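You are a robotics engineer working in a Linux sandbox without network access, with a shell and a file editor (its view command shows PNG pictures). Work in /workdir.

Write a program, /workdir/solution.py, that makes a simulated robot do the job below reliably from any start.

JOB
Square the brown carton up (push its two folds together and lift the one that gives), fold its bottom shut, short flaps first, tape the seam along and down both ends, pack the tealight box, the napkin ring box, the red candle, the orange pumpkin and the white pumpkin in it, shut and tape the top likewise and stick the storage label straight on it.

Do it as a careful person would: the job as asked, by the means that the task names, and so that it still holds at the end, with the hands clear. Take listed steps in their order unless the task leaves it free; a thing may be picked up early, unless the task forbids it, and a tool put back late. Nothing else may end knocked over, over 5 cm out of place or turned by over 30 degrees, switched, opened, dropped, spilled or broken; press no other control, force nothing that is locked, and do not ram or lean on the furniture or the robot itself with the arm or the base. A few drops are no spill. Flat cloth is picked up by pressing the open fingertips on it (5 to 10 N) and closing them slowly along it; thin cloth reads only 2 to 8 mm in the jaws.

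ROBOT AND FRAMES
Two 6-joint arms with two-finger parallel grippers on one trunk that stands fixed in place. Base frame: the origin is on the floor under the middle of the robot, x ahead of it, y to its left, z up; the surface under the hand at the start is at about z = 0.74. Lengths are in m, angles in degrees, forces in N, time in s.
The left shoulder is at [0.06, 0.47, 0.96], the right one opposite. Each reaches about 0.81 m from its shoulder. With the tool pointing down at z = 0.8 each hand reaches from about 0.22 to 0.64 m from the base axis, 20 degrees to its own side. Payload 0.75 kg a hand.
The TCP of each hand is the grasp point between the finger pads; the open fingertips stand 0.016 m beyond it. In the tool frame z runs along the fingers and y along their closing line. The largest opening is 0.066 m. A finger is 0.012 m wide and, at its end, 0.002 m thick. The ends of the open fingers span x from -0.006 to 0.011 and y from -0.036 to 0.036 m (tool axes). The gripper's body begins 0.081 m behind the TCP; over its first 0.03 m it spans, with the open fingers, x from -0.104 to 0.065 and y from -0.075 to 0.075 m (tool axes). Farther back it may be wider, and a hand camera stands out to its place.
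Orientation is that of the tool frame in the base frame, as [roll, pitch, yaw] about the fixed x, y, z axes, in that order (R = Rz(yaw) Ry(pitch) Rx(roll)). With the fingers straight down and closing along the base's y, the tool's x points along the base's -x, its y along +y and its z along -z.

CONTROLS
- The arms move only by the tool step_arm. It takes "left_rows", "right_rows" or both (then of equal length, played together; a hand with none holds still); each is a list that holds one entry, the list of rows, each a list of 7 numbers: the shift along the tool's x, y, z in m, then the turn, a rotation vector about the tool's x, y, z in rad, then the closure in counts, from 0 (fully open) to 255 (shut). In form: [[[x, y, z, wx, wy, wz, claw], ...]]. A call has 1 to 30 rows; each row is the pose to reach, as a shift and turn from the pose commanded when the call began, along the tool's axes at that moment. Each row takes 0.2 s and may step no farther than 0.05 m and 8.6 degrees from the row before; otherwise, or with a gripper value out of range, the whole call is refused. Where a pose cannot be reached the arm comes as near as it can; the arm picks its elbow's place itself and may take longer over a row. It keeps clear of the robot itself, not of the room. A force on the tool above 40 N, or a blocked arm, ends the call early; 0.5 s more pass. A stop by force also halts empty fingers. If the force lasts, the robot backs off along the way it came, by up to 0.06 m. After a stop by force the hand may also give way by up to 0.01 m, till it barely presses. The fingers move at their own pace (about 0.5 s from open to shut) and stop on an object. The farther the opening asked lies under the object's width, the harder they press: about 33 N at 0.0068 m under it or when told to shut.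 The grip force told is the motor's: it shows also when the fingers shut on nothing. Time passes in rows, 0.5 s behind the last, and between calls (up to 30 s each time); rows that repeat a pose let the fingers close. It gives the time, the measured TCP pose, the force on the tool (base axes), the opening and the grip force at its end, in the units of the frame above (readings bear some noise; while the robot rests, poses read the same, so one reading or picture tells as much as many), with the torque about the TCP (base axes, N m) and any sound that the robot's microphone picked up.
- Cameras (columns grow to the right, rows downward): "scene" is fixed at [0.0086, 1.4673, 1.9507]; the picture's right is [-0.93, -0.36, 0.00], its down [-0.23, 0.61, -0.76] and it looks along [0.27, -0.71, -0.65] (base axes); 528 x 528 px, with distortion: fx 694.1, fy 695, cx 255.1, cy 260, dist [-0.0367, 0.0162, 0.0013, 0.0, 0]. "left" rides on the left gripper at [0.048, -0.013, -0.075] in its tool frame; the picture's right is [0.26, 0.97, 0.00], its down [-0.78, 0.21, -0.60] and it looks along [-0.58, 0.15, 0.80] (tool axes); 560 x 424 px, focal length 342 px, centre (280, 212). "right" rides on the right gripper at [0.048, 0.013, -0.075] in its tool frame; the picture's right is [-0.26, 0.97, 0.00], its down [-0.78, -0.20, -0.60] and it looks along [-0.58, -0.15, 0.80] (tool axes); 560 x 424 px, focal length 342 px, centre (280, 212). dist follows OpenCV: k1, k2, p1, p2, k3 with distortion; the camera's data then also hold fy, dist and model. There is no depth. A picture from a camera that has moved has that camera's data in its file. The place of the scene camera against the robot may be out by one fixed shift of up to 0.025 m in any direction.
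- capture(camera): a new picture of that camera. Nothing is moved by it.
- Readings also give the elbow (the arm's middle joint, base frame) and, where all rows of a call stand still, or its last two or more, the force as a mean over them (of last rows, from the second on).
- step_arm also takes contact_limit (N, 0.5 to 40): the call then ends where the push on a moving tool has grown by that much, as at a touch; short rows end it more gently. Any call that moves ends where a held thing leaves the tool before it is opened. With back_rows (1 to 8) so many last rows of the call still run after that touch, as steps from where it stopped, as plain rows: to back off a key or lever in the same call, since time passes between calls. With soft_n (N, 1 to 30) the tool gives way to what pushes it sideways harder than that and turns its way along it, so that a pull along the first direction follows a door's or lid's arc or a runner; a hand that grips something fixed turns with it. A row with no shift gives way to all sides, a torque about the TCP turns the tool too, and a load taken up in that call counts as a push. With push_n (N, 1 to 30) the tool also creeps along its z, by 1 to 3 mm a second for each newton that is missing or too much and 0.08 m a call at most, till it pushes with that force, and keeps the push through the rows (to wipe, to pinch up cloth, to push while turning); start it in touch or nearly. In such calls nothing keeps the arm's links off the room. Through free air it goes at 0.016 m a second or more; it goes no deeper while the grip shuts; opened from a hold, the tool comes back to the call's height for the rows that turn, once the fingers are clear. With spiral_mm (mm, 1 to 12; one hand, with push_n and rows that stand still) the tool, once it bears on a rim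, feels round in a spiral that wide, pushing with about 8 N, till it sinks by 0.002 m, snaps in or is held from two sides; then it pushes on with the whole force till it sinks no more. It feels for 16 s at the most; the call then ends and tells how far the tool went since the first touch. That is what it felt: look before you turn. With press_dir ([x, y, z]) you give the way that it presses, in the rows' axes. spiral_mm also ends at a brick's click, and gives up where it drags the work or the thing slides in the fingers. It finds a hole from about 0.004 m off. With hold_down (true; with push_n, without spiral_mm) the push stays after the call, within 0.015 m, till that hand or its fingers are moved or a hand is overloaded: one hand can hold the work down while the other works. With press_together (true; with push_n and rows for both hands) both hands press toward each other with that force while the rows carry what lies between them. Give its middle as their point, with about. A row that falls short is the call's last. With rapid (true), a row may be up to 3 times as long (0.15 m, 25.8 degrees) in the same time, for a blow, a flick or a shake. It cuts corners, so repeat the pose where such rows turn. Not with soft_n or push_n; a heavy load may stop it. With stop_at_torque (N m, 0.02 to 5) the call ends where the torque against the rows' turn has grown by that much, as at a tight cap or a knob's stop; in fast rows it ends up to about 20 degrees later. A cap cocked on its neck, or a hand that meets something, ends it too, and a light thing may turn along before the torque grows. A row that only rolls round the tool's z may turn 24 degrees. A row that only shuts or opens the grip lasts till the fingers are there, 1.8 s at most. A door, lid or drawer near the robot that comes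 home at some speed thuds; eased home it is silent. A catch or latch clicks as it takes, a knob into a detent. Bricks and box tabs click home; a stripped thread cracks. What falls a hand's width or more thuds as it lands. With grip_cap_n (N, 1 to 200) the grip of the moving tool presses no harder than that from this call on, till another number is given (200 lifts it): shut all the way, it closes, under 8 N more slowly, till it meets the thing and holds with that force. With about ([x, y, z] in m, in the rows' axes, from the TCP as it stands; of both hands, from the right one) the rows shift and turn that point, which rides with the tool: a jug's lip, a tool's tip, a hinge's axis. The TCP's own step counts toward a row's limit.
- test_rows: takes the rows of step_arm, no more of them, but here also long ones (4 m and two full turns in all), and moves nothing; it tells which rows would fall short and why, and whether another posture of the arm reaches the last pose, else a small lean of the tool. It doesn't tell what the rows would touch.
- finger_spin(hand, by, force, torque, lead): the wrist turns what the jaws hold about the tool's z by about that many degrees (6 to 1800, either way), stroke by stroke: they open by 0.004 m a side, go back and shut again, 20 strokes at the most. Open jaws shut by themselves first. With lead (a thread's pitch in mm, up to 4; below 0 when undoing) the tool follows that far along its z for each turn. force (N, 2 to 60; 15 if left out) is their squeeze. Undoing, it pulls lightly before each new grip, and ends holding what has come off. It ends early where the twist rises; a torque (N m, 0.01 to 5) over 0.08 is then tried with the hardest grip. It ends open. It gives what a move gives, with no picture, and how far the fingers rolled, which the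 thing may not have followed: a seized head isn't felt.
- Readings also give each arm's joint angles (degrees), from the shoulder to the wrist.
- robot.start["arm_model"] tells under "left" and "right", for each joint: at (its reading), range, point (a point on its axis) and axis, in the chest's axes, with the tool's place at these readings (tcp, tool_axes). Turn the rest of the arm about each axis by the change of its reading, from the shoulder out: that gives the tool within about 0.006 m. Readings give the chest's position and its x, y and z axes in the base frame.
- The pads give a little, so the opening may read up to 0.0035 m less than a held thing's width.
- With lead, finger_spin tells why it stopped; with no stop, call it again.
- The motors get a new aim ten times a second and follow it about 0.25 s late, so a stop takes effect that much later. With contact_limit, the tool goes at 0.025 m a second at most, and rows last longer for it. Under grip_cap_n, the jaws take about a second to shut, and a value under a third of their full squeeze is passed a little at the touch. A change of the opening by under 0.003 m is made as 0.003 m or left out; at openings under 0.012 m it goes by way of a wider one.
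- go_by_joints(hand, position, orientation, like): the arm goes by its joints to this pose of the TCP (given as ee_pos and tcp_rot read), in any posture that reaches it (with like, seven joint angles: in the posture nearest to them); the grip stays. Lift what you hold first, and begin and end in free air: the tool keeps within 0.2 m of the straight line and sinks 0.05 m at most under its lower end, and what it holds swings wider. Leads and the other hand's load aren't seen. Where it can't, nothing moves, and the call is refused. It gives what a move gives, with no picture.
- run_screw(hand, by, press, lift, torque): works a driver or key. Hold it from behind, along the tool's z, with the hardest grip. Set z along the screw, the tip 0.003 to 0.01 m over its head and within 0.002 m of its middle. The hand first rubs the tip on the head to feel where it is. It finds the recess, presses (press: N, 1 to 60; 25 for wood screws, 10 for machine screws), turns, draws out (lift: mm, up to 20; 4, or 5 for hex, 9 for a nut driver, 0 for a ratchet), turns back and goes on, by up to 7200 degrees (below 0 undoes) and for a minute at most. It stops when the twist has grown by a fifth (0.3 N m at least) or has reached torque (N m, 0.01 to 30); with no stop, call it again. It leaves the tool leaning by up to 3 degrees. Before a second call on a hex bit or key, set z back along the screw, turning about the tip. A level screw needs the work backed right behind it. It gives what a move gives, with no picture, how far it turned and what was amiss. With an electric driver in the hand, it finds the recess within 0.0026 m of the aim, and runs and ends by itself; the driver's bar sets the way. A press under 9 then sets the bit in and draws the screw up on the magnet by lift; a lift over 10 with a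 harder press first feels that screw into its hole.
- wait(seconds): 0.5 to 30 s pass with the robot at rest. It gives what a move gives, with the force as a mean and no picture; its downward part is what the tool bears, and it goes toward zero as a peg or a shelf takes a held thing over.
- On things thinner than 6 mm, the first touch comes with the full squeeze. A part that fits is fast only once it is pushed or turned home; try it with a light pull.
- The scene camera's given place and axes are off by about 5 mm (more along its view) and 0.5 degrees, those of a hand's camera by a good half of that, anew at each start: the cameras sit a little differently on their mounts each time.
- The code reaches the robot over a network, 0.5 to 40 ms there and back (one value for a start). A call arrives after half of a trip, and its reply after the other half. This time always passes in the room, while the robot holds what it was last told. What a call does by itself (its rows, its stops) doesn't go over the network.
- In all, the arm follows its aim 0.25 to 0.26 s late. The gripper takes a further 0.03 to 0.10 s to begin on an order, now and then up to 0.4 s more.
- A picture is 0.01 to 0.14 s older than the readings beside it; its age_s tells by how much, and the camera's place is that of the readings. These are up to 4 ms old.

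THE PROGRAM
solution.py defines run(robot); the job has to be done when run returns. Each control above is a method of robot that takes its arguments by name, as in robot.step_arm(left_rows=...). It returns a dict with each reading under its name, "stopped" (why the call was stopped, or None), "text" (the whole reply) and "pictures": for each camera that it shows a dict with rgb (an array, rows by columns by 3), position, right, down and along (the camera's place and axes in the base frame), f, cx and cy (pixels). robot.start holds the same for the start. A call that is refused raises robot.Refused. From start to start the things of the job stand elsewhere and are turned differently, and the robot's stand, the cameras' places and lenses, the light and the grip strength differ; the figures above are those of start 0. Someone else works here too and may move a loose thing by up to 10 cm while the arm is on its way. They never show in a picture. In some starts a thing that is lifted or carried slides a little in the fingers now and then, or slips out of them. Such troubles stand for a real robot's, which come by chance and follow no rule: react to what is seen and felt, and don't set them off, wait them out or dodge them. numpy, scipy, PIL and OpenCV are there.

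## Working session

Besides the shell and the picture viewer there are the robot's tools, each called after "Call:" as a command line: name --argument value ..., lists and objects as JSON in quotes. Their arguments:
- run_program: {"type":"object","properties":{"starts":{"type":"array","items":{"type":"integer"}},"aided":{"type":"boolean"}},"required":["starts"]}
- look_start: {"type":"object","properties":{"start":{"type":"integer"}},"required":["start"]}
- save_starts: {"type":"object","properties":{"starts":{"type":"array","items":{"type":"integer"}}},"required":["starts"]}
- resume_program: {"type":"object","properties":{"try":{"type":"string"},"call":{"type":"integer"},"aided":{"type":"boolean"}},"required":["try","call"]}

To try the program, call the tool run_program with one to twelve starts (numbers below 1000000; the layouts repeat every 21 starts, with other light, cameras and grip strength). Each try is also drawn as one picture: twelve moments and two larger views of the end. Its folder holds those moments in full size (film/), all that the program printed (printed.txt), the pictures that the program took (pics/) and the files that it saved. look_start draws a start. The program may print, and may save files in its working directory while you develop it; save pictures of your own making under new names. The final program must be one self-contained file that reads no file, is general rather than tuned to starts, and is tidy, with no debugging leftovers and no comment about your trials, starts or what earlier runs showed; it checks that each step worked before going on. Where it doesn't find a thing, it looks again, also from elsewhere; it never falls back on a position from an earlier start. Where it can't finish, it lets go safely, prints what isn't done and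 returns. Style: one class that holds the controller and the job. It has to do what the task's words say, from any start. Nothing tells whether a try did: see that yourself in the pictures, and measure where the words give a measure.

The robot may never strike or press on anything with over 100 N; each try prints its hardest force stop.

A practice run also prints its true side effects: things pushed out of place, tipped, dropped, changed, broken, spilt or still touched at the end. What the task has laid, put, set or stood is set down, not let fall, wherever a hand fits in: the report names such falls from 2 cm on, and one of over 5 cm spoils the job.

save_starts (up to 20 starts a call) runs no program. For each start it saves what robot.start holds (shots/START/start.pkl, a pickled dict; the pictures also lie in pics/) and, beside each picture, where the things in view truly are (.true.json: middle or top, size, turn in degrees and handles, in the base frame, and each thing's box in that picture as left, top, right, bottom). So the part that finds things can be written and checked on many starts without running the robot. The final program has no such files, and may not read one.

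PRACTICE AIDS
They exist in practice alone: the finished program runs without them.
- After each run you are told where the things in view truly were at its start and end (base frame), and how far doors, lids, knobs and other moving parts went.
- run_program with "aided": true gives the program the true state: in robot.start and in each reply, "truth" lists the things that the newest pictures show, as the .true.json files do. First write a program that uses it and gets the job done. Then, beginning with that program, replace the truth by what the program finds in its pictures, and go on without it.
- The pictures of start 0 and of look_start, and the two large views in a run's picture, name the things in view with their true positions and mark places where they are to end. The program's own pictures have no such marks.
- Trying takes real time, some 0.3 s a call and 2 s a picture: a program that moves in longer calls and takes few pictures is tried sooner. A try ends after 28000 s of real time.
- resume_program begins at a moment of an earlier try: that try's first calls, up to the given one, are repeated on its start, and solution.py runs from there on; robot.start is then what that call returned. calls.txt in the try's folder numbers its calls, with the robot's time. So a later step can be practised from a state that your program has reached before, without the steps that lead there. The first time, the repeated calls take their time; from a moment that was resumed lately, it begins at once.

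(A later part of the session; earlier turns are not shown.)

```bash
cd /workdir && ls && ls runs | tail -15 && wc -l src/*.py && cat dev/lg.sh dev/sum.sh
```

```text
dev
pics
runs
shots
solution.py
src
start0
098_start5
098_start6
098_start8
099_start6
100_start6
101_start21
101_start23
101_start25
101_start26
101_start29
101_start34
101_start35
101_start37
101_start39
101_start40
   247 src/00_head.py
   457 src/10_ctrl.py
   187 src/15_plan.py
   121 src/20_calib.py
   200 src/30_see.py
    87 src/35_things.py
   449 src/40_carton.py
   322 src/50_tape.py
   176 src/60_pack.py
   113 src/70_label.py
    98 src/90_job.py
  2457 total
#!/bin/bash
cut -c1-150 /workdir/runs/$1/log.txt | sed 's/  */ /g; s/\[ /[/g; s/ [0-9]*s\]/]/; s/ F[0-9]* q2 [-.0-9]*//; s/true/t/'
#!/bin/bash
# sum.sh RUN : troubles and last step per start
for d in $(ls -dv /workdir/runs/$1_start*); do echo "== $(basename $d): $(grep -h STEP $d/log.txt | tail -1) $(tail -1 $d/printed.txt | cut -c1-40)"; grep -h TROUBLE $d/log.txt | sed 's/a move fell short: stopped in //; s/; the commanded pose is now the measured one//; s/ (the readings.*@/ @/; s/TROUBLE //' | cut -c1-${W:-190} | head -${N:-5}; done
```

```bash
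cd /workdir && cat src/50_tape.py
```

```text
    # ---------------------------------------------------------------- taping

    @staticmethod
    def gun_lift(place, grip, last, swivel, first):
        """Tool poses that take the gun off the table, rolled on edge first so that its weight cannot twist it in the pads."""
        edge = pose([ROLLER[0], -0.04, -0.029])
        rolled = [place @ edge @ pose(rotation=turn(Z, yaw) @ turn(X, roll)) @ inverse(edge) @ grip
                  for yaw, roll in np.linspace((0, first), (swivel, last), 4)]
        return [*rolled, pose(0.16 * Z) @ rolled[-1]]

    def at_roller(self, y, z, lean=0, pitch=0):
        """Pose of the right hand from which the gun hangs with its roller at a place in the plane of the seam."""
        rotation = turn(Y, pitch) @ turn(X, -lean) @ np.column_stack([-Z, -Y, -X])
        return self.carton.frame @ at_tip([0, y, z], rotation, ROLLER) @ inverse(self.arms["right"].grip)

    def hang_gun(self, grip):
        """Note how the gun sits in the right hand."""
        arm = self.arms["right"]
        arm.grip, arm.load, arm.point = grip, (GUN_MASS, apply(grip, GUN_MIDDLE)), apply(grip, ROLLER)

    def fetch_gun(self):
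        """Take the gun by its handle, with the fingers slid right up to the roll, where its weight twists it least."""
        arm = self.arms["right"]

        def lift(*turns):
            return self.gun_lift(place, GUN_GRIP, *turns)[1:]

        def take(last, swivel, first):
            grip = self.things[GUN] @ pose(rotation=turn(X, first)) @ GUN_GRIP
            short, beyond = (pose(far * self.things[GUN][:3, 0]) @ grip for far in (-0.011, 0.007))
            return [short @ pose(-0.07 * Z), short, beyond, *self.gun_lift(self.things[GUN], GUN_GRIP, last, swivel, first)[1:]]

        arm.claw, arm.point = OPEN, TIP * Z
        plan = self.come_to("right", GUN, lambda: self.begin("right", take, GUN_TURNS, self.room(GUN)))
        self.move(0.06, exact=True, right=plan.path[1])
        self.claw(3, 200, right=closure(0.027))
        self.move(0.03, right=plan.path[2])
        place = self.things[GUN]
        if self.gun_place is None:
            self.gun_place = place
        self.grasp("right", GUN, 200)
        self.gun_out = True
        self.weak_grip |= self.reply["right_finger_force"] < WEAK_GRIP
        self.hang_gun(inverse(GUN_GRIP))
        turns = [turns for turns in GUN_TURNS if turns[2] == plan.option[2]]
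        self.move(0.06, 30, right=self.plan("right", lift, turns, self.room("table"), arm.width, onward=True).path)
        self.report_gun()

    def return_gun(self):
        """Lay the gun where it was first taken from."""
        arm = self.arms["right"]

        def lay(*turns):
            down = self.gun_lift(pose(0.001 * Z) @ self.gun_place, inverse(arm.grip), *turns)[::-1]
            back = pose(-0.008 * self.gun_place[:3, 0]) @ down[-1]
            return [*down, back, back @ pose(-0.07 * Z)]

        path = self.begin("right", lay, GUN_TURNS, self.room("table"), arm.width).path
        self.move(0.08, exact=True, right=blend(*path[:2], 0.9))
        self.report_gun()
        self.move(0.04, 30, right=path[1:-2])
        self.release("right", 0.03)
        self.move(0.05, right=path[-2])
        arm.claw = OPEN
        self.move(right=path[-1])
        self.tidy_gun()

    def tidy_gun(self):
        """See to it that the gun lies in its place."""
        for _ in range(3):
            self.locate("right", GUN)
            self.say("gun back", gap(self.things[GUN] @ pose(GUN_MIDDLE), self.gun_place @ pose(GUN_MIDDLE)))
            if np.less(gap(self.things[GUN] @ pose(GUN_MIDDLE), self.gun_place @ pose(GUN_MIDDLE)), (0.025, 15)).all():
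                self.gun_out = False
                return
            self.bring_gun_home()
        raise Unfinished("the tape gun is not back in its place")

    def bring_gun_home(self):
        """Lift the stray gun by its handle, so that it swings down between the pads, and lay it in its place, head first."""
        def station(frame, slope, pitch, drag=0.0, lift=0.0):
            head = [0.263 - drag * min(1, slope / 50), 0, lift - REST_HEIGHT[GUN]]
            place = apply(self.resting(GUN, frame), head + turn(Y, slope) @ [-0.255, 0, frame[2, 3] - TABLE])
            return np.array([*place, np.degrees(np.arctan2(-frame[0, 1], frame[1, 1])), pitch, 0])

        def dangle(drag, first, second, jaws, round_by):
            on_edge = abs(self.things[GUN][2, 2]) < 0.7
            stray = self.things[GUN] @ pose(rotation=turn(X, -90 * on_edge))
            home = self.gun_place @ pose([0, -0.043, -0.011], turn(Z, -7)) if on_edge else self.gun_place
            inward = drag * unit(SHOULDER["right"][:2] - apply(stray, ROLLER)[:2])
            up = [station(stray, slope, first + share * (second - first), 0, lift) + [*share * inward, 0, round_by, 0, 0]
                  for slope, share, lift in ((0, 0, 0), (25, 0, 0), (50, 0.4, 0), (72, 1, 0), (72, 1, 0.06))]
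            down = [station(home, *stage) for stage in (
                (72, 10, 0.05, 0.06), (72, 45, 0.025, 0.04), *[(slope, slope * 0.6, 0.025) for slope in (72, 60, 45, 30, 15, 0)])]
            tip_over = [down[-1] + [*home[:3, :3] @ [0, 0.022, 0.013], 0, 0, -45]] if on_edge else []
            path = [at_tip(stage[:3], turn(Z, stage[3]) @ turn(X, stage[5]) @ turn(Y, -stage[4]) @ aim(-Z, jaws * Y), 0.01 * Z)
                    for stage in (*up, *np.linspace(up[-1], down[0], 6)[1:-1], *down, *tip_over)]
            return [path[0] @ pose(-0.07 * Z), *path, path[-1] @ pose(-0.07 * Z)]

        arm = self.arms["right"]
        arm.claw, arm.point = OPEN, TIP * Z
        options = list(itertools.product((0, 0.07, 0.14, 0.22), (0, 25, -25, 45, -45), (0, 30, -30), (1, -1),
                                         np.add.outer((0, 14, -14), (0, 360, -360)).ravel()))
        path = self.come_to("right", GUN, lambda: self.begin("right", dangle, options, self.room(GUN))).path
        self.move(0.06, exact=True, right=path[1])
        self.grasp("right", GUN, 16, 0.034)
        for stretch, share in ((path[2:5], 0.5), (path[5:12], 1), (path[12:-1], 0.45)):
            for tool in stretch:
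                self.move(0.08, pushes={"right": share * 9.81 * GUN_MASS * Z}, right=tool)
                self.report_dangle()
        self.press(right=0 * Z)
        self.release("right")
        self.things[GUN] = self.gun_place
        self.move(right=path[-1])

    def measure_gun(self):
        """Show the gun to the left camera, to learn just how it hangs in the right hand; tell whether it hangs well."""
        self.rest("right")
        tool, grip = self.tool("right"), self.arms["right"].grip
        views = [self.view_of("left", apply(tool @ grip, 0.1 * X), bearing, 15, 0.33) for bearing in (-25, 15)]
        fits = []
        for twist in (0, 12, -12, 24, 36, 48, 60):
            fits.append(self.fit_thing(GUN, views, tool @ pose(rotation=turn(Y, -twist)) @ grip, (0.006, 0.002, 0.005, 0.03, 0.07, 0.02)))
            frame, quality = max(fits, key=lambda fit: fit[1])
            if quality > GOOD_FIT:
                break
        self.report_gun(frame, quality, views)
        if quality > 0.15:
            self.hang_gun(inverse(self.tool("right")) @ frame)
        return quality > 0.25 and np.less(gap(frame @ GUN_GRIP, tool), (0.015, 10)).all()

    def ready_gun(self):
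        """Have the gun hang well in the right hand, putting it down and taking it anew if it does not."""
        for _ in range(3):
            if not self.arms["right"].holds:
                self.fetch_gun()
            if self.measure_gun():
                return
            self.return_gun()
        raise Unfinished("the tape gun does not hang as it should")

    def tape_seam(self):
        """Lay the tape up one end, along the seam and down the other end, while the left hand holds the flaps shut.

        At the ends the gun lies as flat as there is room for, since a press across it would pry it from the pads.
        """
        flaps = (5, 1, 5, 1) if self.bare[3:-3].any() else 0
        if self.troubles:
            self.see_carton(("left", "left"), skew=0.5, flaps=flaps)
        self.arrange("taping")
        self.ready_gun()
        self.see_carton(("left", "left"), skew=0.5, flaps=flaps)
        box = self.carton.frame
        over, beside = TOP + ROLLER_RADIUS + 0.01, END + ROLLER_RADIUS

        def up(flattest):
            leans = -np.minimum(np.interp(box[2, 3] + END_SPOTS - TABLE, [0.072, 0.095], [64, 76]), flattest)
            return [self.at_roller(-beside - 0.04, 0.06, leans[0]), self.at_roller(-beside - 0.012, END_SPOTS[0], leans[0]),
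                    *[self.at_roller(-beside, z, lean) for z, lean in zip(END_SPOTS, leans)],
                    self.at_roller(-beside - 0.012, over, leans[-1]), self.at_roller(-beside, over)]

        def roll(low, rise, pitch):
            return [*first, self.at_roller(0, over - 0.01), self.at_roller(SEAM[1], over), self.at_roller(beside + 0.015, over, 25),
                    self.at_roller(beside + 0.012, TOP, low + rise, pitch),
                    self.at_roller(beside, 0.043, low + 0.8 * rise, pitch), self.at_roller(beside, 0.016, low, pitch)]

        def bear(x, y, bearing, lean):
            return [box @ at_tip([x, y, TOP + z], turn(Z, bearing) @ turn(Y, lean) @ aim(-Z, -Y)) for z in (0.072 if x == 0 else 0.03, 0.005)]

        def straddle(bearing, lean):
            return [*bear(0, 0.06, 90, lean), bear(0.06, 0.05, bearing, 55)[0]]

        def hold(path):
            self.move(exact=True, left=path[0])
            self.move(0.03, left=path[1])
            self.press(left=-10 * Z)
            self.st("hold")
            if abs(self.tip("left")[2] - box[2, 3] - TOP - 0.004) > 0.008:
                raise Unfinished("the flaps do not close under the left hand")

        solids = self.room("carton", "table")
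        leans = [(low, rise, pitch) for low, rise, pitch in itertools.product((90, 85, 80, 75, 70, 65, 60, 52, 44), (15, 0), (0, 15))
                 if low + rise <= (90 if self.weak_grip else 80)]
        first = self.plan("right", up, [(76,), (65,), (55,), (45,), (35,), (0,)], solids, 0.022).path
        path = self.begin("right", roll, leans, solids, 0.022).path
        self.arms["left"].claw, self.arms["left"].point = OPEN, TIP * Z
        astride = self.begin("left", straddle, list(itertools.product((30, 45, 60), (40, 30, 50)))).path
        self.check_carton("left")
        hold(astride)
        if self.bare[:4].any():
            self.move(0.06, exact=True, right=path[1])
            self.tape_end(path[2:5], box[:3, 1], 5)
        self.move(0.05, 30, right=path[5:7])
        self.lay_tape(SEAM[0], -0.01)
        swept = sum([self.arm_solids("right", q) for q in self.follow("right", self.arms["right"].goal, path[7:])[::3]], [])
        self.move(0.06, pushes={"left": 0 * Z}, left=self.shifted("left", 0.025 * Z))
        self.arms["left"].claw = closure(0.03)
        hold(self.plan("left", bear, list(itertools.product([0.06], (0.05, 0.08), (45, 30, 15, 60), (50, 60))), swept, 0.03, onward=True).path)
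        self.lay_tape(-0.01, SEAM[1])
        self.move(0.05, pushes={"right": 0 * Z}, right=[path[8]] * 2)
        if self.bare[-4:].any():
            self.move(0.05, 30, right=path[9:11])
            self.tape_end(path[11:], -box[:3, 1], 3.5)
            clear = [self.shifted("right", far * box[:3, 1]) for far in (0, 0.004, 0.008, 0.012)]
            self.move(0.04, right=[tool for tool in clear if self.postures("right", tool, 0.01)])
        self.move(0.06, pushes={"left": 0 * Z}, left=self.shifted("left", 0.05 * Z))
        self.arms["left"].claw, self.carton.upper[:], self.taped = OPEN, 90, True
        self.st("off", "")
        self.draw_in_gun()
        self.report_gun()

    def tape_shade(self, view, spot, facing):
        """How much yellower than the card beside it a spot of the seam shows in a view; not a number where it does not show."""
        box, shades = self.carton.frame, []
        for across in ((-0.015, -0.008, 0.008, 0.015), (-0.05, -0.038, 0.038, 0.05)):
            points = apply(box, [spot + x * X + far * np.cross(X, facing) for x in across for far in (-0.003, 0, 0.003)])
            pixels = project(view, points)[0].T[::-1]
            shown = ndimage.map_coordinates(view.clear, pixels, order=0) & (unit(view.frame[:3, 3] - points) @ box[:3, :3] @ facing > 0.3)
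            green, blue = (ndimage.map_coordinates(view.rgb[..., k] + 6.0, pixels[:, shown], order=1) for k in (1, 2))
            shades.append(np.median(np.log(green / blue)) if shown.sum() > 3 else np.nan)
        return shades[0] - shades[1]

    def bare_spots(self):
        """Look along the seam and at both ends; tell for each spot of the tape's way whether it is bare."""
        views = self.see_carton(skew=0.5, flaps=(3, 0, 3, 0))
        for bearings in ((0, 55), (30, 30)):
            for hand, bearing in zip(HANDS, bearings):
                views.append(self.view_of(hand, apply(self.carton.frame, [0, -SIDE[hand] * END, 0.04]), bearing, 42, 0.27))
            shades = np.array([[self.tape_shade(view, *spot) for spot in TAPE_SPOTS] for view in views])
            for row in shades: self.say("tape", " ".join("  ." if np.isnan(x) else "%3d" % (100 * x) for x in row))
            covered = (shades > 0.15).any(0)
            if covered.all():
                break
        return ~covered

    def check_tape(self):
        """See that the flaps stay shut and that the tape runs along the seam and down both ends."""
        self.bare, self.taped, self.passes = self.bare_spots(), False, self.passes + 1
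        self.weak_grip |= self.bare[-1]
        if self.carton.upper.min() < 76 or self.bare[1:-1].any() or (self.bare.any() and self.passes < 3):
            raise Unfinished("the tape does not cover the seam and both ends")
        self.bare[:], self.passes = True, 0

    def draw_in_gun(self):
        """Tuck the gun in with wrist and elbow, where there is room for that, so that the shoulder can raise it."""
        arm = self.arms["right"]
        if not self.stalls("right", arm.goal):
            return
        self.rest("left")
        bearing, reach, _, *wrist = np.degrees(arm.goal)

        def tucked(bearing, reach, bend):
            return np.radians([bearing, reach, bend, 85, -102, np.clip(reach + bend - 258, -168, -120)])

        def strain(choice):
            q = tucked(choice[0], reach, choice[1])
            return (max(weight_torques("right", q, arm.load)[1], MOST_LIFT - 0.3) + (abs(choice[0] - bearing) + choice[1]) / 1000
                    + 50 * max(0, 0.02 - self.margin("right", q, self.room(), arm.width)))

        free, bend = min(itertools.product(np.linspace(bearing - 30, 0, 8), range(20, 90, 4)), key=strain)
        self.say("tuck", bearing, reach, free, bend, strain((free, bend)))
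        self.swing(right=[np.radians([bearing, reach, 20, *wrist]), tucked(bearing - 30, reach, 20), tucked(free, reach, 20),
                          tucked(free, reach, bend), tucked(free, 15, bend + 45)])

    def tape_end(self, stations, inward, hardest):
        """Press the tape onto an end wall spot by spot, harder and harder till it is heard to take or the jaws give."""
        arm = self.arms["right"]
        for tool in stations:
            self.heard, width = "", arm.width
            self.move(0.04, 30, right=pose(-self.roller_miss(0.03)[2] * Z) @ tool)
            for force in np.arange(2.0, hardest + 0.1, 0.5):
                if "rip" in self.heard or arm.width > width + 0.001:
                    break
                self.press(right=force * inward)
                self.report_gun(tag=force)
            self.press(right=0 * inward)

    def roller_miss(self, most):
        """How far the roller is from where it is meant to be, in the carton's axes."""
        miss = (self.tip("right") - apply(self.goal("right"), self.arms["right"].point)) @ self.carton.frame[:3, :3]
        if np.linalg.norm(miss) > most:
            raise Unfinished("the roller runs off its way")
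        return miss

    def set_roller(self, y):
        """Set the roller lightly on the seam; the touch teaches just how low it hangs in the hand."""
        arm = self.arms["right"]
        if arm.push.any():
            self.move(0.05, pushes={"right": 0 * Z}, right=[self.shifted("right", 0.008 * Z)] * 2)
        self.move(0.05, exact=True, right=self.at_roller(y, TOP + ROLLER_RADIUS + 0.01))
        self.move(0.02, pushes={"right": -3.7 * Z}, right=[self.at_roller(y, TOP + ROLLER_RADIUS)] * 3)
        self.report_gun(tag="set")
        tool = self.tool("right")
        self.hang_gun(inverse(tool) @ pose(-(0.001 + self.roller_miss(0.02)[2]) * Z) @ tool @ arm.grip)

    def lay_tape(self, start, end):
        """Roll the tape on along a stretch of the seam, and again harder unless it was heard coming off the roll all the way."""
        for harder in (1, 1.25):
            self.heard = ""
            if harder > 1 or not self.arms["right"].push.any():
                self.set_roller(start)
            if self.roll_along(start, end, harder * TOP_PRESS) < 0.045 or not self.bare[3:-3].any():
                return
        raise Unfinished("no tape comes off the roll")

    def roll_along(self, start, end, press):
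        """Roll along the seam, pulling as hard as the roller drags; gives the longest stretch without a sound of tape."""
        rips, pull = [start], 0.5
        for y in [*np.arange(start, end, 0.006), *[end] * 3]:
            self.move(0.04, pushes={"right": self.carton.frame[:3, :3] @ [0, pull, -press]},
                      right=[self.at_roller(y, TOP + ROLLER_RADIUS)] * 2)
            if abs(y) > 0.1: self.report_gun(tag=round(pull, 1))
            ahead = self.roller_miss(0.025)[1]
            pull = np.clip(pull - 100 * ahead, 0, 2)
            if "rip" in self.heard:
                rips.append(y + ahead)
            self.heard = ""
            if y + ahead > end - 0.0015 or rips[-1] > SEAM[1] - 0.015:
                break
        self.say("rips", (np.sort(rips) * 1e3).round())
        return np.diff([*rips, end]).max()
```

```bash
cd /workdir/dev && for s in 21 23 35 37 39 40 25; do echo == $s; sh lg.sh 101_start$s | grep -nE "^tape|STEP seal|STEP tape|TROUBLE|plan roll|plan up" | head -14 | cut -c1-130; done
```

```text
== 21
96:[195] STEP seal
157:[342] TROUBLE 1 seal the tape does not cover the seam and both ends @ seal:2383 check_tape:1990
189:[470] TROUBLE 2 seal a move fell short: stopped in row 18 (right hand): the force on the tool passed its limit at 40 N (the re
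211:[510] TROUBLE 3 seal the tape does not cover the seam and both ends @ seal:2383 check_tape:1990
418:[916] STEP seal2
454:[1031] TROUBLE 4 seal2 a move fell short: stopped in row 18 (right hand): the force on the tool passed its limit at 40 N (the 
== 23
107:[212] STEP seal
165:[348] TROUBLE 1 seal the tape does not cover the seam and both ends @ seal:2383 check_tape:1990
221:[498] TROUBLE 2 seal the tape does not cover the seam and both ends @ seal:2383 check_tape:1990
240:[540] TROUBLE 3 seal a move fell short: stopped in row 11 (right hand): the held thing left the tool; the commanded pose is no
254:[559] TROUBLE 4 seal a move fell short: stopped in row 6 (right hand): the force on the tool passed its limit at 55 N (the rea
268:[578] TROUBLE 5 seal a move fell short: stopped in row 6 (right hand): the force on the tool passed its limit at 48 N (the rea
282:[597] TROUBLE 6 seal a move fell short: stopped in row 6 (right hand): the force on the tool passed its limit at 56 N (the rea
296:[616] TROUBLE 7 seal a move fell short: stopped in row 6 (right hand): the force on the tool passed its limit at 48 N (the rea
310:[635] TROUBLE 8 seal a move fell short: stopped in row 6 (right hand): the force on the tool passed its limit at 56 N (the rea
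== 35
96:[188] STEP seal
158:[335] TROUBLE 1 seal the tape does not cover the seam and both ends @ seal:2383 check_tape:1990
194:[442] TROUBLE 2 seal a move fell short: stopped in row 25 (right hand): the held thing left the tool; the commanded pose is no
209:[465] TROUBLE 3 seal a move fell short: stopped in row 7 (right hand): the held thing left the tool; the commanded pose is now
220:[480] TROUBLE 4 seal the right hand has no room for its dangle @ seal:2378 tidy_gun:1825 bring_gun_home:1853 come_to:1258 <lam
235:[505] TROUBLE 5 seal a move fell short: stopped in row 7 (right hand): the held thing left the tool; the commanded pose is now
249:[527] TROUBLE 6 seal the fingers miss the tape gun @ seal:2378 tidy_gun:1825 bring_gun_home:1855 grasp:1277
260:[542] TROUBLE 7 seal the right hand has no room for its dangle @ seal:2378 tidy_gun:1825 bring_gun_home:1853 come_to:1258 <lam
286:[576] TROUBLE 8 seal the fingers miss the tape gun @ seal:2378 tidy_gun:1825 bring_gun_home:1855 grasp:1277
== 37
105:[222] STEP seal
175:[377] TROUBLE 1 seal the tape does not cover the seam and both ends @ seal:2383 check_tape:1990
223:[516] TROUBLE 2 seal a move fell short: stopped in row 29 (right hand): the arm was blocked (forearm on something outside); th
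235:[526] TROUBLE 3 seal a move fell short: stopped in row 25 (right hand): the force on the tool passed its limit at 40 N (the re
319:[592] TROUBLE 4 lay_down the left arm finds no free way @ lay_down:1605 arrange:1540 see_carton:1316 seen_from:1313 view_of:88
710:[867] STEP seal2
935:[1039] TROUBLE 5 lay_label the carton is not where it was @ lay_label:2337 ready_to_dab:2309 check_carton:1342
961:[1061] TROUBLE 6 lay_label the carton is not where it was @ lay_label:2337 ready_to_dab:2309 check_carton:1342
1007:[1100] TROUBLE 7 smooth_label the carton is not where it was @ smooth_label:2353 ready_to_dab:2309 check_carton:1342
1032:[1125] TROUBLE 8 smooth_label the carton is not where it was @ smooth_label:2353 ready_to_dab:2309 check_carton:1342
== 39
96:[195] STEP seal
155:[335] TROUBLE 1 seal the tape does not cover the seam and both ends @ seal:2383 check_tape:1990
208:[475] TROUBLE 2 seal the tape does not cover the seam and both ends @ seal:2383 check_tape:1990
428:[885] STEP seal2
== 40
107:[198] STEP seal
167:[343] TROUBLE 1 seal the tape does not cover the seam and both ends @ seal:2383 check_tape:1990
224:[494] TROUBLE 2 seal the tape does not cover the seam and both ends @ seal:2383 check_tape:1990
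431:[896] STEP seal2
== 25
96:[198] STEP seal
309:[626] STEP seal2
```

```bash
cd /workdir && cat src/00_head.py
```

```text
"""Erect, tape, pack, close and label a carton with two arms."""
import itertools
import re
from types import SimpleNamespace

import cv2
import numpy as np
from scipy import ndimage
from scipy.spatial.transform import Rotation

HANDS = ("left", "right")
SIDE = {"left": -1.0, "right": 1.0}
OTHER = {"left": "right", "right": "left"}
TABLE = 0.74
X, Y, Z = np.eye(3)

# The arms: links, joint ranges and how their soft servos trail a command.
SHOULDER = {"left": np.array([0.06, 0.47, 0.96]), "right": np.array([0.06, -0.47, 0.96])}
UPPER_ARM = np.array([0.0595, 0.0, 0.3])
FOREARM = 0.3
WRIST_TO_TCP = 0.1997
TIP = 0.016
JOINT_RANGE = np.radians([[-175, 175], [-104, 70], [2, 178], [-175, 175], [-105, 126], [-175, 175]])
STIFFNESS = np.array([43.0, 265.0, 227.0, 78.0, 37.0, 10.4])
SAG_PER_NM = np.radians([0.0, 0.149, 0.156, 0.65, 0.3, 2.8])
FRICTION = np.radians([0.1, 0.116, 0.42, 0.12, 0.19, 0.2])
FRICTION_PER_NM = np.radians([0.0, 0.093, 0.0, 0.0, 0.0, 0.0])
SWEEP = np.array([1.0, 1.0, 1.0, 0.3, 0.3, 0.1])
MOST_LAG = 0.047
MOST_LIFT = 11.2
ROW_TIME = 0.2
OPEN, SHUT = 0, 255

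# The hand behind its fingers, as blocks in the tool frame: rail, two cameras and wrist.
HAND_BLOCKS = [((-0.02, -0.077, -0.095), (0.02, 0.077, -0.07)), ((0.02, -0.03, -0.1), (0.065, 0.03, -0.07)),
               ((-0.115, -0.03, -0.135), (-0.02, 0.03, -0.088)), ((-0.04, -0.04, -0.23), (0.04, 0.04, -0.095))]

# The carton: from its middle to the long and short walls and to their creases; its flaps and card.
HALF = (0.087, 0.122)
CREASE = (0.056, 0.052)
FLAP = 0.0855
CARD = 0.004
FLOOR = 0.008
TOP, END = CREASE[0] + CARD / 2, HALF[1] + CARD / 2

# The folds of the flat carton, from the middle of its lower long wall, and the spots of the hands that bear on them.
FOLD = {"left": 0.12, "right": -0.29}
FOLD_TIP = {"left": np.array([-0.005, 0.0, TIP]), "right": np.array([0.002, -0.012, TIP])}
FOLD_JAWS = {"left": 0.066, "right": 0.024}
FINGER_BACK = np.array([0.002, 0.018, TIP - 0.038])

# Where the carton best stands; for each kind of work, the hand that has to reach farthest, the places about the
# carton's foot to which it takes its wrist or load, how far from the shoulder these may be, and how much this matters.
WORK_PLACE = np.array([0.38, -0.02])
FAR_WRISTS = {"packing": ("left", [(0, 0.03, 0.3)], 0.572, 2.5), "folding": ("right", [(0.01, -0.35, 0.14)], 0.575, 1),
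              "taping": ("right", [(-0.2, 0.29, 0.3), (-0.05, -0.26, 0.2)], 0.545, 1)}

# A weak grip must hold the gun nearly level at the ends of the packed carton. The roll then hangs low beside the first
# end, where it has to clear the label, and the hand's rail beside the last, where it has to clear the trunk.
WEAK_GRIP, LOW_ROLL, LOW_RAIL = 26, (0, -0.29, 0.06), (-0.095, 0.33, 0.06)

# Shares of a model's edges that are found in the pictures when it fits well, and at the least.
GOOD_FIT, FAIR_FIT = 0.46, 0.41

# Joint angles (degrees) at which a hand rests, without and with the gun, and from which it looks over the table.
REST, GUN_REST = (10, -15, 105, 0, 90, 10), (42, -9, 106, 77, -30, -75)
SURVEY = [(20, 5, 95, 0, 95, 20), (0, 15, 100, 65, 75, 20), (25, 30, 50, 50, 70, 105), (45, 10, 65, 10, 85, 140),
          (45, 10, 90, -25, 115, -35), (30, 25, 60, -35, 100, -55), (50, 15, 80, -55, 55, -100),
          (35, -10, 120, -50, 75, -80), (35, -15, 105, 5, 105, -10)]

# The spots of its half of the table at which a hand looks for a lost thing.
SEARCH_SPOTS = (0.33, 0.12), (0.6, 0.1), (0.58, 0.4), (0.58, 0.65), (0.35, 0.65), (0.35, 0.4)

TRIES = 8


class Unfinished(Exception):
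    """A step of the job could not be done."""


def closure(width):
    """The gripper's counts for an opening."""
    return 255 * (1 - width / 0.066)


def unit(v):
    v = np.asarray(v, float)
    return v / np.linalg.norm(v, axis=-1, keepdims=True)


def turn(axis, degrees):
    """Rotation matrix about an axis."""
    return cv2.Rodrigues(np.asarray(axis, float) * np.radians(degrees))[0]


def pose(position=(0, 0, 0), rotation=None):
    out = np.eye(4)
    out[:3, 3] = position
    if rotation is not None:
        out[:3, :3] = rotation
    return out


def inverse(frame):
    return pose(-frame[:3, :3].T @ frame[:3, 3], frame[:3, :3].T)


def apply(frame, points):
    return np.asarray(points, float) @ frame[:3, :3].T + frame[:3, 3]


def rotvec(rotation):
    return Rotation.from_matrix(rotation).as_rotvec()


def blend(a, b, share):
    """The pose a share of the way from a to b."""
    swing = cv2.Rodrigues(rotvec(a[:3, :3].T @ b[:3, :3]) * share)[0]
    return pose(a[:3, 3] + share * (b[:3, 3] - a[:3, 3]), a[:3, :3] @ swing)


def gap(a, b):
    """Distance (m) and angle (degrees) between two poses."""
    return (np.linalg.norm(a[:3, 3] - b[:3, 3]),
            np.degrees(np.linalg.norm(rotvec(a[:3, :3].T @ b[:3, :3]))))


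def aim(along, jaws):
    """Tool rotation with the fingers along one direction and closing as nearly as can be along another."""
    z = unit(along)
    x = unit(np.cross(jaws, z))
    return np.column_stack([x, np.cross(z, x), z])


def at_tip(point, rotation, tip=TIP * Z):
    """Tool pose that puts the middle between the fingertips, or another spot of the tool, at a point."""
    return pose(np.asarray(point, float) - rotation @ tip, rotation)


def arm_chain(hand, q):
    """Points and axes of the six joints, and the tool's pose."""
    s, deg = SIDE[hand], np.degrees(q)
    r1 = turn(Z, s * deg[0])
    r2 = r1 @ turn(Y, deg[1])
    r3 = r2 @ turn(Y, deg[2])
    r4 = r3 @ turn(Z, s * deg[3])
    r5 = r4 @ turn(Y, deg[4])
    shoulder = SHOULDER[hand]
    elbow = shoulder + r2 @ UPPER_ARM
    wrist = elbow + FOREARM * r3[:, 2]
    points = np.array([shoulder, shoulder, elbow, wrist, wrist, wrist])
    axes = np.array([s * Z, r1[:, 1], r1[:, 1], s * r3[:, 2], r4[:, 1], s * r5[:, 2]])
    return points, axes, pose(wrist + WRIST_TO_TCP * r5[:, 2], r5 @ turn(Z, s * deg[5]))


def arm_postures(hand, tool):
    """The two sets of joint angles that give a tool pose, and how far inside its reach the wrist is."""
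    s = SIDE[hand]
    w = tool[:3, 3] - WRIST_TO_TCP * tool[:3, 2] - SHOULDER[hand]
    upper, crook = np.linalg.norm(UPPER_ARM), np.arctan2(UPPER_ARM[0], UPPER_ARM[2])
    bend = np.arccos(np.clip((w @ w - upper ** 2 - FOREARM ** 2) / (2 * upper * FOREARM), -1, 1))
    q1 = np.arctan2(w[1], w[0])
    q2 = (np.arctan2(np.hypot(w[0], w[1]), w[2]) - crook
          - np.arctan2(FOREARM * np.sin(bend), upper + FOREARM * np.cos(bend)))
    q3 = bend + crook
    rest = (turn(Z, np.degrees(q1)) @ turn(Y, np.degrees(q2 + q3))).T @ tool[:3, :3]
    postures = []
    for flip in (1, -1):
        q4 = np.arctan2(flip * rest[1, 2], flip * rest[0, 2])
        q5 = flip * np.arccos(np.clip(rest[2, 2], -1, 1))
        roll = (turn(Z, np.degrees(q4)) @ turn(Y, np.degrees(q5))).T @ rest
        postures.append(np.array([s * q1, q2, q3, s * q4, q5, s * np.arctan2(roll[1, 0], roll[0, 0])]))
    return postures, upper + FOREARM - np.linalg.norm(w)


def nearest_posture(hand, tool, near):
    postures, spare = arm_postures(hand, tool)
    return min(postures, key=lambda q: np.abs(q - near).sum()), spare


def in_range(q, margin=0.0):
    return bool((q > JOINT_RANGE[:, 0] + margin).all() and (q < JOINT_RANGE[:, 1] - margin).all())


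def stages(route, pace):
    """Postures in even steps along a route of postures, without its first."""
    steps = []
    for start, end in zip(route, route[1:]):
        change = np.abs(end - start)
        count = max(change.sum() / 0.33, change @ [0.6, 0.6, 0.4, 0.15, 0.2, 0.0] / 0.08) / pace
        steps += list(np.linspace(start, end, int(count) + 2)[1:])
    return steps


def levers(hand, q, point):
    """How a point of the tool moves with each joint."""
    points, axes, tool = arm_chain(hand, q)
    return np.cross(axes, apply(tool, point) - points)


def weight_torques(hand, q, load=None):
    """Torque of the links' weight, and of a load (mass, place in the tool frame), at each joint."""
    points, axes, tool = arm_chain(hand, q)
    masses = [(0.79, points[1] + 0.69 * (points[2] - points[1]), 2),
              (0.73, points[2] + 0.625 * (points[3] - points[2]), 3),
              (0.75, apply(tool, [-0.008, 0.0, -0.105]), 6)]
    if load is not None:
        masses.append((load[0], apply(tool, load[1]), 6))
    torques = np.zeros(6)
    for mass, place, joints in masses:
        lever = place - points[:joints]
        torques[:joints] += 9.81 * mass * (axes[:joints, 1] * lever[:, 0] - axes[:joints, 0] * lever[:, 1])
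    return torques


def camera_mount(hand):
    """Nominal pose of a hand's camera in its tool frame."""
    s = SIDE[hand]
    return pose([0.048, 0.0136 * s, -0.0748], aim([-0.5768, -0.1525 * s, 0.8025], [-0.7757, -0.2057 * s, -0.5966]))


def small_motion(shift, swing):
    return pose(shift, cv2.Rodrigues(np.asarray(swing, float))[0])


def robust_step(misses, x, width):
    """One step of a fit of values x, each expected within about one of zero, that discounts misses beyond a width."""
    miss = misses(x)
    slope = np.column_stack([(misses(x + 1e-3 * e) - miss) / 1e-3 for e in np.eye(len(x))])
    weight = 0.5 / (1 + (miss / width) ** 2) ** 2 / width ** 2
    return x - np.linalg.solve(slope.T @ (slope * weight[:, None]) + np.eye(len(x)), slope.T @ (weight * miss) + x)


def project(view, points):
    """Pixels at which points show in a view, and their depths."""
    local = apply(inverse(view.frame), points)
    depth = local[..., 2]
    flat = local[..., :2] / np.maximum(depth, 1e-3)[..., None]
    return flat * view.f + view.centre, depth


def sight(view, pixels):
    """Unit rays through pixels, in the camera's axes."""
    flat = (np.asarray(pixels, float) - view.centre) / view.f
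    return unit(np.concatenate([flat, np.ones_like(flat[..., :1])], axis=-1))
```

```bash
cd /workdir/dev && sh lg.sh 101_start39 | sed -n 96,260p | cut -c1-140
```

```text
[195] STEP seal
[195] work place 0.365 -0.055 35.0 0.0017 t
[195] gain taping 0.0005
[198] see tape gun m1.54 q0.74 [-6. 1. 3.] y0
[198] plan right take [60, 0, 5] 19
[201] see tape gun m0.00 q0.59 [-4. 0. 3.] y0
[208] grasp tape gun 0.0222 34.1
[208] plan right lift [68, 0, 5] 50
[209] [-143 -570 37] t [-141 -560 32] sw [1 0] w21.8 
[217] gun fit q0.57 [-6. 0. -9.] [0.4 -1.4 -1.7]
[217] [41 -167 184] t [44 -173 183] sw [1 1] w21.8 
[223] carton q0.59 err [1. -2. -0.] y-0.2 skew -0.9 [53. 88. 54. 88.]
[223] bbf=51.7 fbf=53.1 lbf=88.0 lw=89.3 rbf=87.9 C(290 -103 881 y-55 t90)
[223] plan right up [76] 50
[223] plan right roll [80, 0, 0] 49
[225] plan left straddle [30, 40] 50
[227] check ('left',) q0.50 [-0. 1. -2.]
[230] hold lw=89.2 C(289 -101 884 y-55 t90) |l e1,1,0 F-5.6,9.5,21 w65.1 |r e-1,0,-3 F1.5,1.1,-1 w21.8
[235] 2.0 [1 -134 14] t [3 -134 6] sw [1 2] w21.8 
[236] 2.5 [0 -134 14] t [5 -135 7] sw [2 2] w21.8 
[237] 3.0 [1 -134 14] t [4 -134 8] sw [1 1] w21.8 
[238] 3.5 [1 -134 14] t [4 -134 8] sw [1 1] w21.8 rip
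[241] 2.0 [0 -133 32] t [2 -134 24] sw [1 2] w21.8 rip
[244] 2.0 [0 -133 51] t [4 -133 45] sw [1 1] w21.8 
[245] 2.5 [0 -133 51] t [4 -133 45] sw [1 1] w21.8 
[246] 3.0 [0 -133 51] t [5 -133 45] sw [2 1] w21.8 rip
[250] set [1 -99 72] t [7 -107 70] sw [2 1] w21.8 rip
[266] rips [-100. -97. -83. -64. -46. -22.]
[267] plan left bear [0.06, 0.05, 45, 50] 15
[271] hold btf=1.1 lw=89.1 C(288 -99 881 y-55 t90) |l e1,-1,1 F0.3,0.1,15 w29.6 |r e0,2,-1 F6.4,7.2,-4 w21.8
[291] 0.3 [1 105 68] t [4 97 70] sw [1 1] w21.8 
[292] 0.2 [1 110 68] t [5 103 70] sw [1 1] w21.8 
[293] 0.2 [1 113 68] t [4 105 70] sw [1 1] w21.8 rip
[293] rips [-10. -2. 13. 39. 57. 74. 98. 113.]
[297] 2.0 [-2 141 39] t [1 138 47] sw [2 1] w21.8 rip
[300] 2.0 [-2 141 19] t [1 139 26] sw [2 1] w21.8 rip
[303] off rw=89.1 C(288 -99 881 y-55 t90)
[304] tuck 94.2503 50.9334 64.2503 20 10.95
[305] !! step_arm None ['heard: snap']
[306] [-181 -204 318] t [-182 -211 324] sw [1 1] w21.8 ripsnap
[306] plan right lay [68, 0, 5] 50
[310] [-143 -569 -108] t [-146 -567 -105] sw [2 1] w21.8 ripsnap
[317] see tape gun m1.52 q0.76 [-6. 2. 3.] y0
[317] see tape gun m0.96 q0.29 [23. -3. -7.] y1
[317] see tape gun m0.86 q0.24 [4. 2. -17.] y-2
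[317] see tape gun m0.86 q0.23 [-12. 7. -3.] y1
[317] gun back (np.float64(0.0013914458040605268), np.float64(2.9399423097515016))
[323] carton q0.52 err [1. 1. -0.] y0.1 skew -0.6 [89. 90. 89. 90.]
[323] rw=89.1 C(288 -99 881 y-55 t90)
[329] tape . . . 66 65 65 67 70 69 67 69 72 72 70 72 . . .
[329] tape . . . 56 53 49 48 43 39 34 29 23 21 20 21 . . .
[329] tape . . . . 49 52 55 58 58 63 60 63 67 67 66 78 78 3
[329] tape 50 50 50 5 2 3 4 6 10 13 17 19 21 22 26 . . .
[335] tape . . . 66 65 65 67 70 69 67 69 72 72 70 72 . . .
[335] tape . . . 56 53 49 48 43 39 34 29 23 21 20 21 . . .
[335] tape . . . . 49 52 55 58 58 63 60 63 67 67 66 78 78 3
[335] tape 50 50 50 5 2 3 4 6 10 13 17 19 21 22 26 . . .
[335] tape . . . . . 45 50 51 56 58 59 60 58 59 54 80 78 0
[335] tape 37 33 33 52 49 44 41 37 35 33 32 30 30 32 33 . . .
[335] TROUBLE 1 seal the tape does not cover the seam and both ends @ seal:2383 check_tape:1990
[337] MARK trouble1
[348] carton q0.46 err [1. -1. -1.] y-0.1 skew -1.1 [89. 90. 89. 90.]
[348] lw=89.1 C(288 -99 881 y-55 t90)
[348] work place 0.365 -0.055 35.0 0.0017 t
[348] gain taping 0.0037
[351] see tape gun m1.54 q0.70 [-7. 1. 1.] y0
[351] plan right take [60, 0, 5] 17
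[353] see tape gun m0.00 q0.65 [-8. -2. 1.] y0
[357] grasp tape gun 0.0222 33.0
[357] plan right lift [68, 0, 5] 50
[358] [-144 -571 35] t [-146 -567 32] sw [0 -1] w21.8 ripsnap
[367] gun fit q0.57 [-5. -1. -3.] [0.8 -0.8 -0.4]
[367] [35 -173 183] t [37 -176 181] sw [0 0] w21.8 ripsnap
[379] carton q0.46 err [2. -1. -0.] y-0.1 skew -1.2 [89. 90. 89. 90.]
[379] lw=89.1 C(288 -99 881 y-55 t90)
[379] plan right up [76] 50
[379] plan right roll [90, 0, 0] 22
[381] plan left straddle [30, 40] 50
[384] check ('left',) q0.43 [-3. 5. -0.]
[387] hold lw=89.1 C(287 -99 882 y-55 t90) |l e0,2,0 F-2.4,4.0,13 w65.5 |r e0,0,-1 F2.7,2.1,-1 w21.8
[391] set [1 -100 71] t [4 -104 69] sw [0 0] w21.8 
[407] rips [-100. -89. -69. -52. -34. -10.]
[408] plan left bear [0.06, 0.05, 45, 50] 15
[412] hold btf=1.4 lw=89.1 C(287 -97 881 y-55 t90) |l e1,-2,1 F0.9,-1.0,18 w29.6 |r e0,3,-1 F2.1,2.4,2 w21.8
[432] 0.6 [-1 103 68] t [0 101 70] sw [0 0] w21.8 
[433] 0.6 [-2 110 68] t [2 107 70] sw [1 0] w21.8 rip
[433] rips [-10. 8. 27. 51. 69. 91. 110.]
[438] 2.0 [0 137 41] t [2 137 44] sw [1 0] w21.8 rip
[441] 2.0 [-2 137 17] t [0 139 18] sw [1 -1] w21.8 rip
[444] off btf=1.4 lw=89.1 C(287 -97 881 y-55 t90)
[445] tuck 94.6943 57.4326 27.7261 64 11.031
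[446] !! step_arm None ['heard: snap']
[447] [-307 -397 156] t [-304 -402 161] sw [1 0] w21.8 ripsnap
[447] plan right lay [68, 0, 5] 50
[450] [-148 -571 -107] t [-144 -570 -107] sw [1 0] w21.8 ripsnap
[457] see tape gun m1.46 q0.72 [-5. 2. 1.] y-0
[457] see tape gun m0.78 q0.19 [23. -24. -7.] y29
[457] see tape gun m0.78 q0.25 [-5. 0. -12.] y-1
[457] see tape gun m0.78 q0.14 [-14. -13. -4.] y28
[457] gun back (np.float64(0.002477861559657888), np.float64(0.47455637038937815))
[463] carton q0.53 err [1. 1. -1.] y0.1 skew -0.6 [87. 90. 87. 90.]
[463] rw=89.1 C(287 -97 881 y-55 t90)
[469] tape . . . 65 67 68 68 71 72 68 68 69 73 70 70 . . .
[469] tape . . . 56 54 51 48 43 39 32 27 24 20 19 19 . . .
[469] tape . . . . 48 53 50 59 58 61 62 61 67 68 65 79 78 0
[469] tape 43 38 41 4 3 3 4 6 11 14 17 19 22 23 24 . . .
[475] tape . . . 65 67 68 68 71 72 68 68 69 73 70 70 . . .
[475] tape . . . 56 54 51 48 43 39 32 27 24 20 19 19 . . .
[475] tape . . . . 48 53 50 59 58 61 62 61 67 68 65 79 78 0
[475] tape 43 38 41 4 3 3 4 6 11 14 17 19 22 23 24 . . .
[475] tape . . . . . 47 46 51 57 57 60 61 61 57 56 78 79 0
[475] tape 37 34 27 51 48 43 40 36 34 32 31 29 31 33 34 . . .
[475] TROUBLE 2 seal the tape does not cover the seam and both ends @ seal:2383 check_tape:1990
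[477] MARK trouble2
[494] carton q0.46 err [1. -0. -1.] y-0.1 skew -0.8 [87. 90. 87. 90.]
[494] rw=89.1 C(287 -97 881 y-55 t90)
[494] work place 0.365 -0.055 35.0 0.0017 t
[494] gain taping 0.0087
[494] plan left clamp ['left', 0, -180, 9] 15
[495] !! step_arm None ["left hand out of reach, approached as far as the arm can: row 11 (row 11: the arm can't take that pose from this po
[498] plan right clamp ['right', 0, -180, 9] 50
[502] check ('left', 'right') q0.35 [1. 1. 1.]
[504] carry rw=89.1 C(287 -98 882 y-55 t90) |l e0,-1,0 F-4.7,6.9,1 w65.9 |r e1,-1,1 F2.6,-5.7,-1 w65.9
[505] carry rw=89.1 C(287 -98 891 y-55 t90) |l e0,-1,-3 F-0.3,-1.0,0 w65.9 |r e1,-1,0 F2.8,-5.4,-2 w65.9
[506] carry rw=89.1 C(289 -100 893 y-55 t90) |l e-1,0,-3 F-2.7,3.3,1 w65.9 |r e0,0,2 F3.7,-4.0,1 w65.9
[507] carry rw=89.1 C(291 -103 893 y-55 t90) |l e-1,1,-2 F-2.3,2.9,1 w65.9 |r e0,0,1 F4.0,-3.8,0 w65.9
[508] carry rw=89.1 C(291 -103 893 y-55 t90) |l e-1,1,-2 F-1.7,1.9,1 w65.9 |r e0,0,1 F3.9,-3.9,1 w65.9
[511] down rw=89.1 C(293 -104 881 y-55 t90) |l e0,0,-1 F1.1,-2.0,-1 w65.9 |r e1,1,1 F1.4,1.2,-0 w65.9
[517] carton q0.48 err [2. 0. -0.] y-0.2 skew -0.9 [87. 90. 87. 91.]
[517] rw=89.1 C(293 -104 881 y-55 t90)
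[520] see tape gun m1.51 q0.74 [-6. 1. 3.] y-0
[520] plan right take [60, 0, 5] 19
[522] see tape gun m0.00 q0.62 [-7. -1. 3.] y-1
[526] grasp tape gun 0.0222 32.8
[526] plan right lift [68, 0, 5] 50
[527] [-157 -566 35] t [-154 -556 33] sw [2 0] w21.8 ripsnap
[535] gun fit q0.56 [-6. 0. -5.] [0.6 -1.2 -1.6]
[535] [35 -164 182] t [40 -170 181] sw [2 1] w21.8 ripsnap
[541] carton q0.49 err [1. 0. -2.] y0.0 skew -0.7 [87. 90. 87. 91.]
[541] lw=89.1 C(293 -104 881 y-55 t90)
[541] plan right up [76] 50
[541] plan right roll [90, 0, 0] 21
[543] plan left straddle [30, 40] 50
[545] check ('left',) q0.43 [-5. 4. -0.]
[550] hold lw=89.1 C(292 -104 882 y-55 t90) |l e2,2,1 F-4.1,6.8,18 w65.5 |r e0,0,-2 F4.1,2.9,-1 w21.8
[555] set [2 -101 73] t [10 -107 71] sw [2 2] w21.8 
[571] rips [-100. -90. -69. -46. -28. -9.]
[572] plan left bear [0.06, 0.05, 45, 50] 15
[577] hold btf=1.3 lw=89.1 C(291 -102 881 y-55 t90) |l e1,-2,2 F0.6,-0.4,15 w29.6 |r e-2,2,-1 F5.7,6.4,-3 w21.8
[597] 0.4 [0 103 68] t [5 97 70] sw [2 1] w21.8 
[598] 0.5 [-2 110 68] t [5 105 71] sw [2 1] w21.8 rip
[598] rips [-10. 15. 33. 50. 74. 92. 110.]
[603] 2.0 [-3 135 40] t [2 138 46] sw [2 1] w21.8 rip
[606] 2.0 [-2 135 22] t [4 138 28] sw [3 1] w21.8 rip
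[609] off btf=1.2 lw=89.1 C(291 -103 881 y-55 t90)
[610] tuck 94.469 55.4348 27.6296 64 11.0308
[611] !! step_arm None ['heard: snap']
[612] [-310 -390 151] t [-307 -397 158] sw [3 1] w21.8 ripsnap
[612] plan right lay [68, 0, 5] 50
[615] [-154 -565 -107] t [-149 -558 -105] sw [3 1] w21.8 ripsnap
[622] see tape gun m1.48 q0.74 [-7. 1. 3.] y-0
[622] see tape gun m0.86 q0.26 [-5. 1. -6.] y22
[622] see tape gun m0.79 q0.25 [-4. -2. -11.] y1
[622] see tape gun m0.79 q0.14 [-11. -9. -3.] y27
[622] gun back (np.float64(0.0025941092200966074), np.float64(1.5396656373754376))
```

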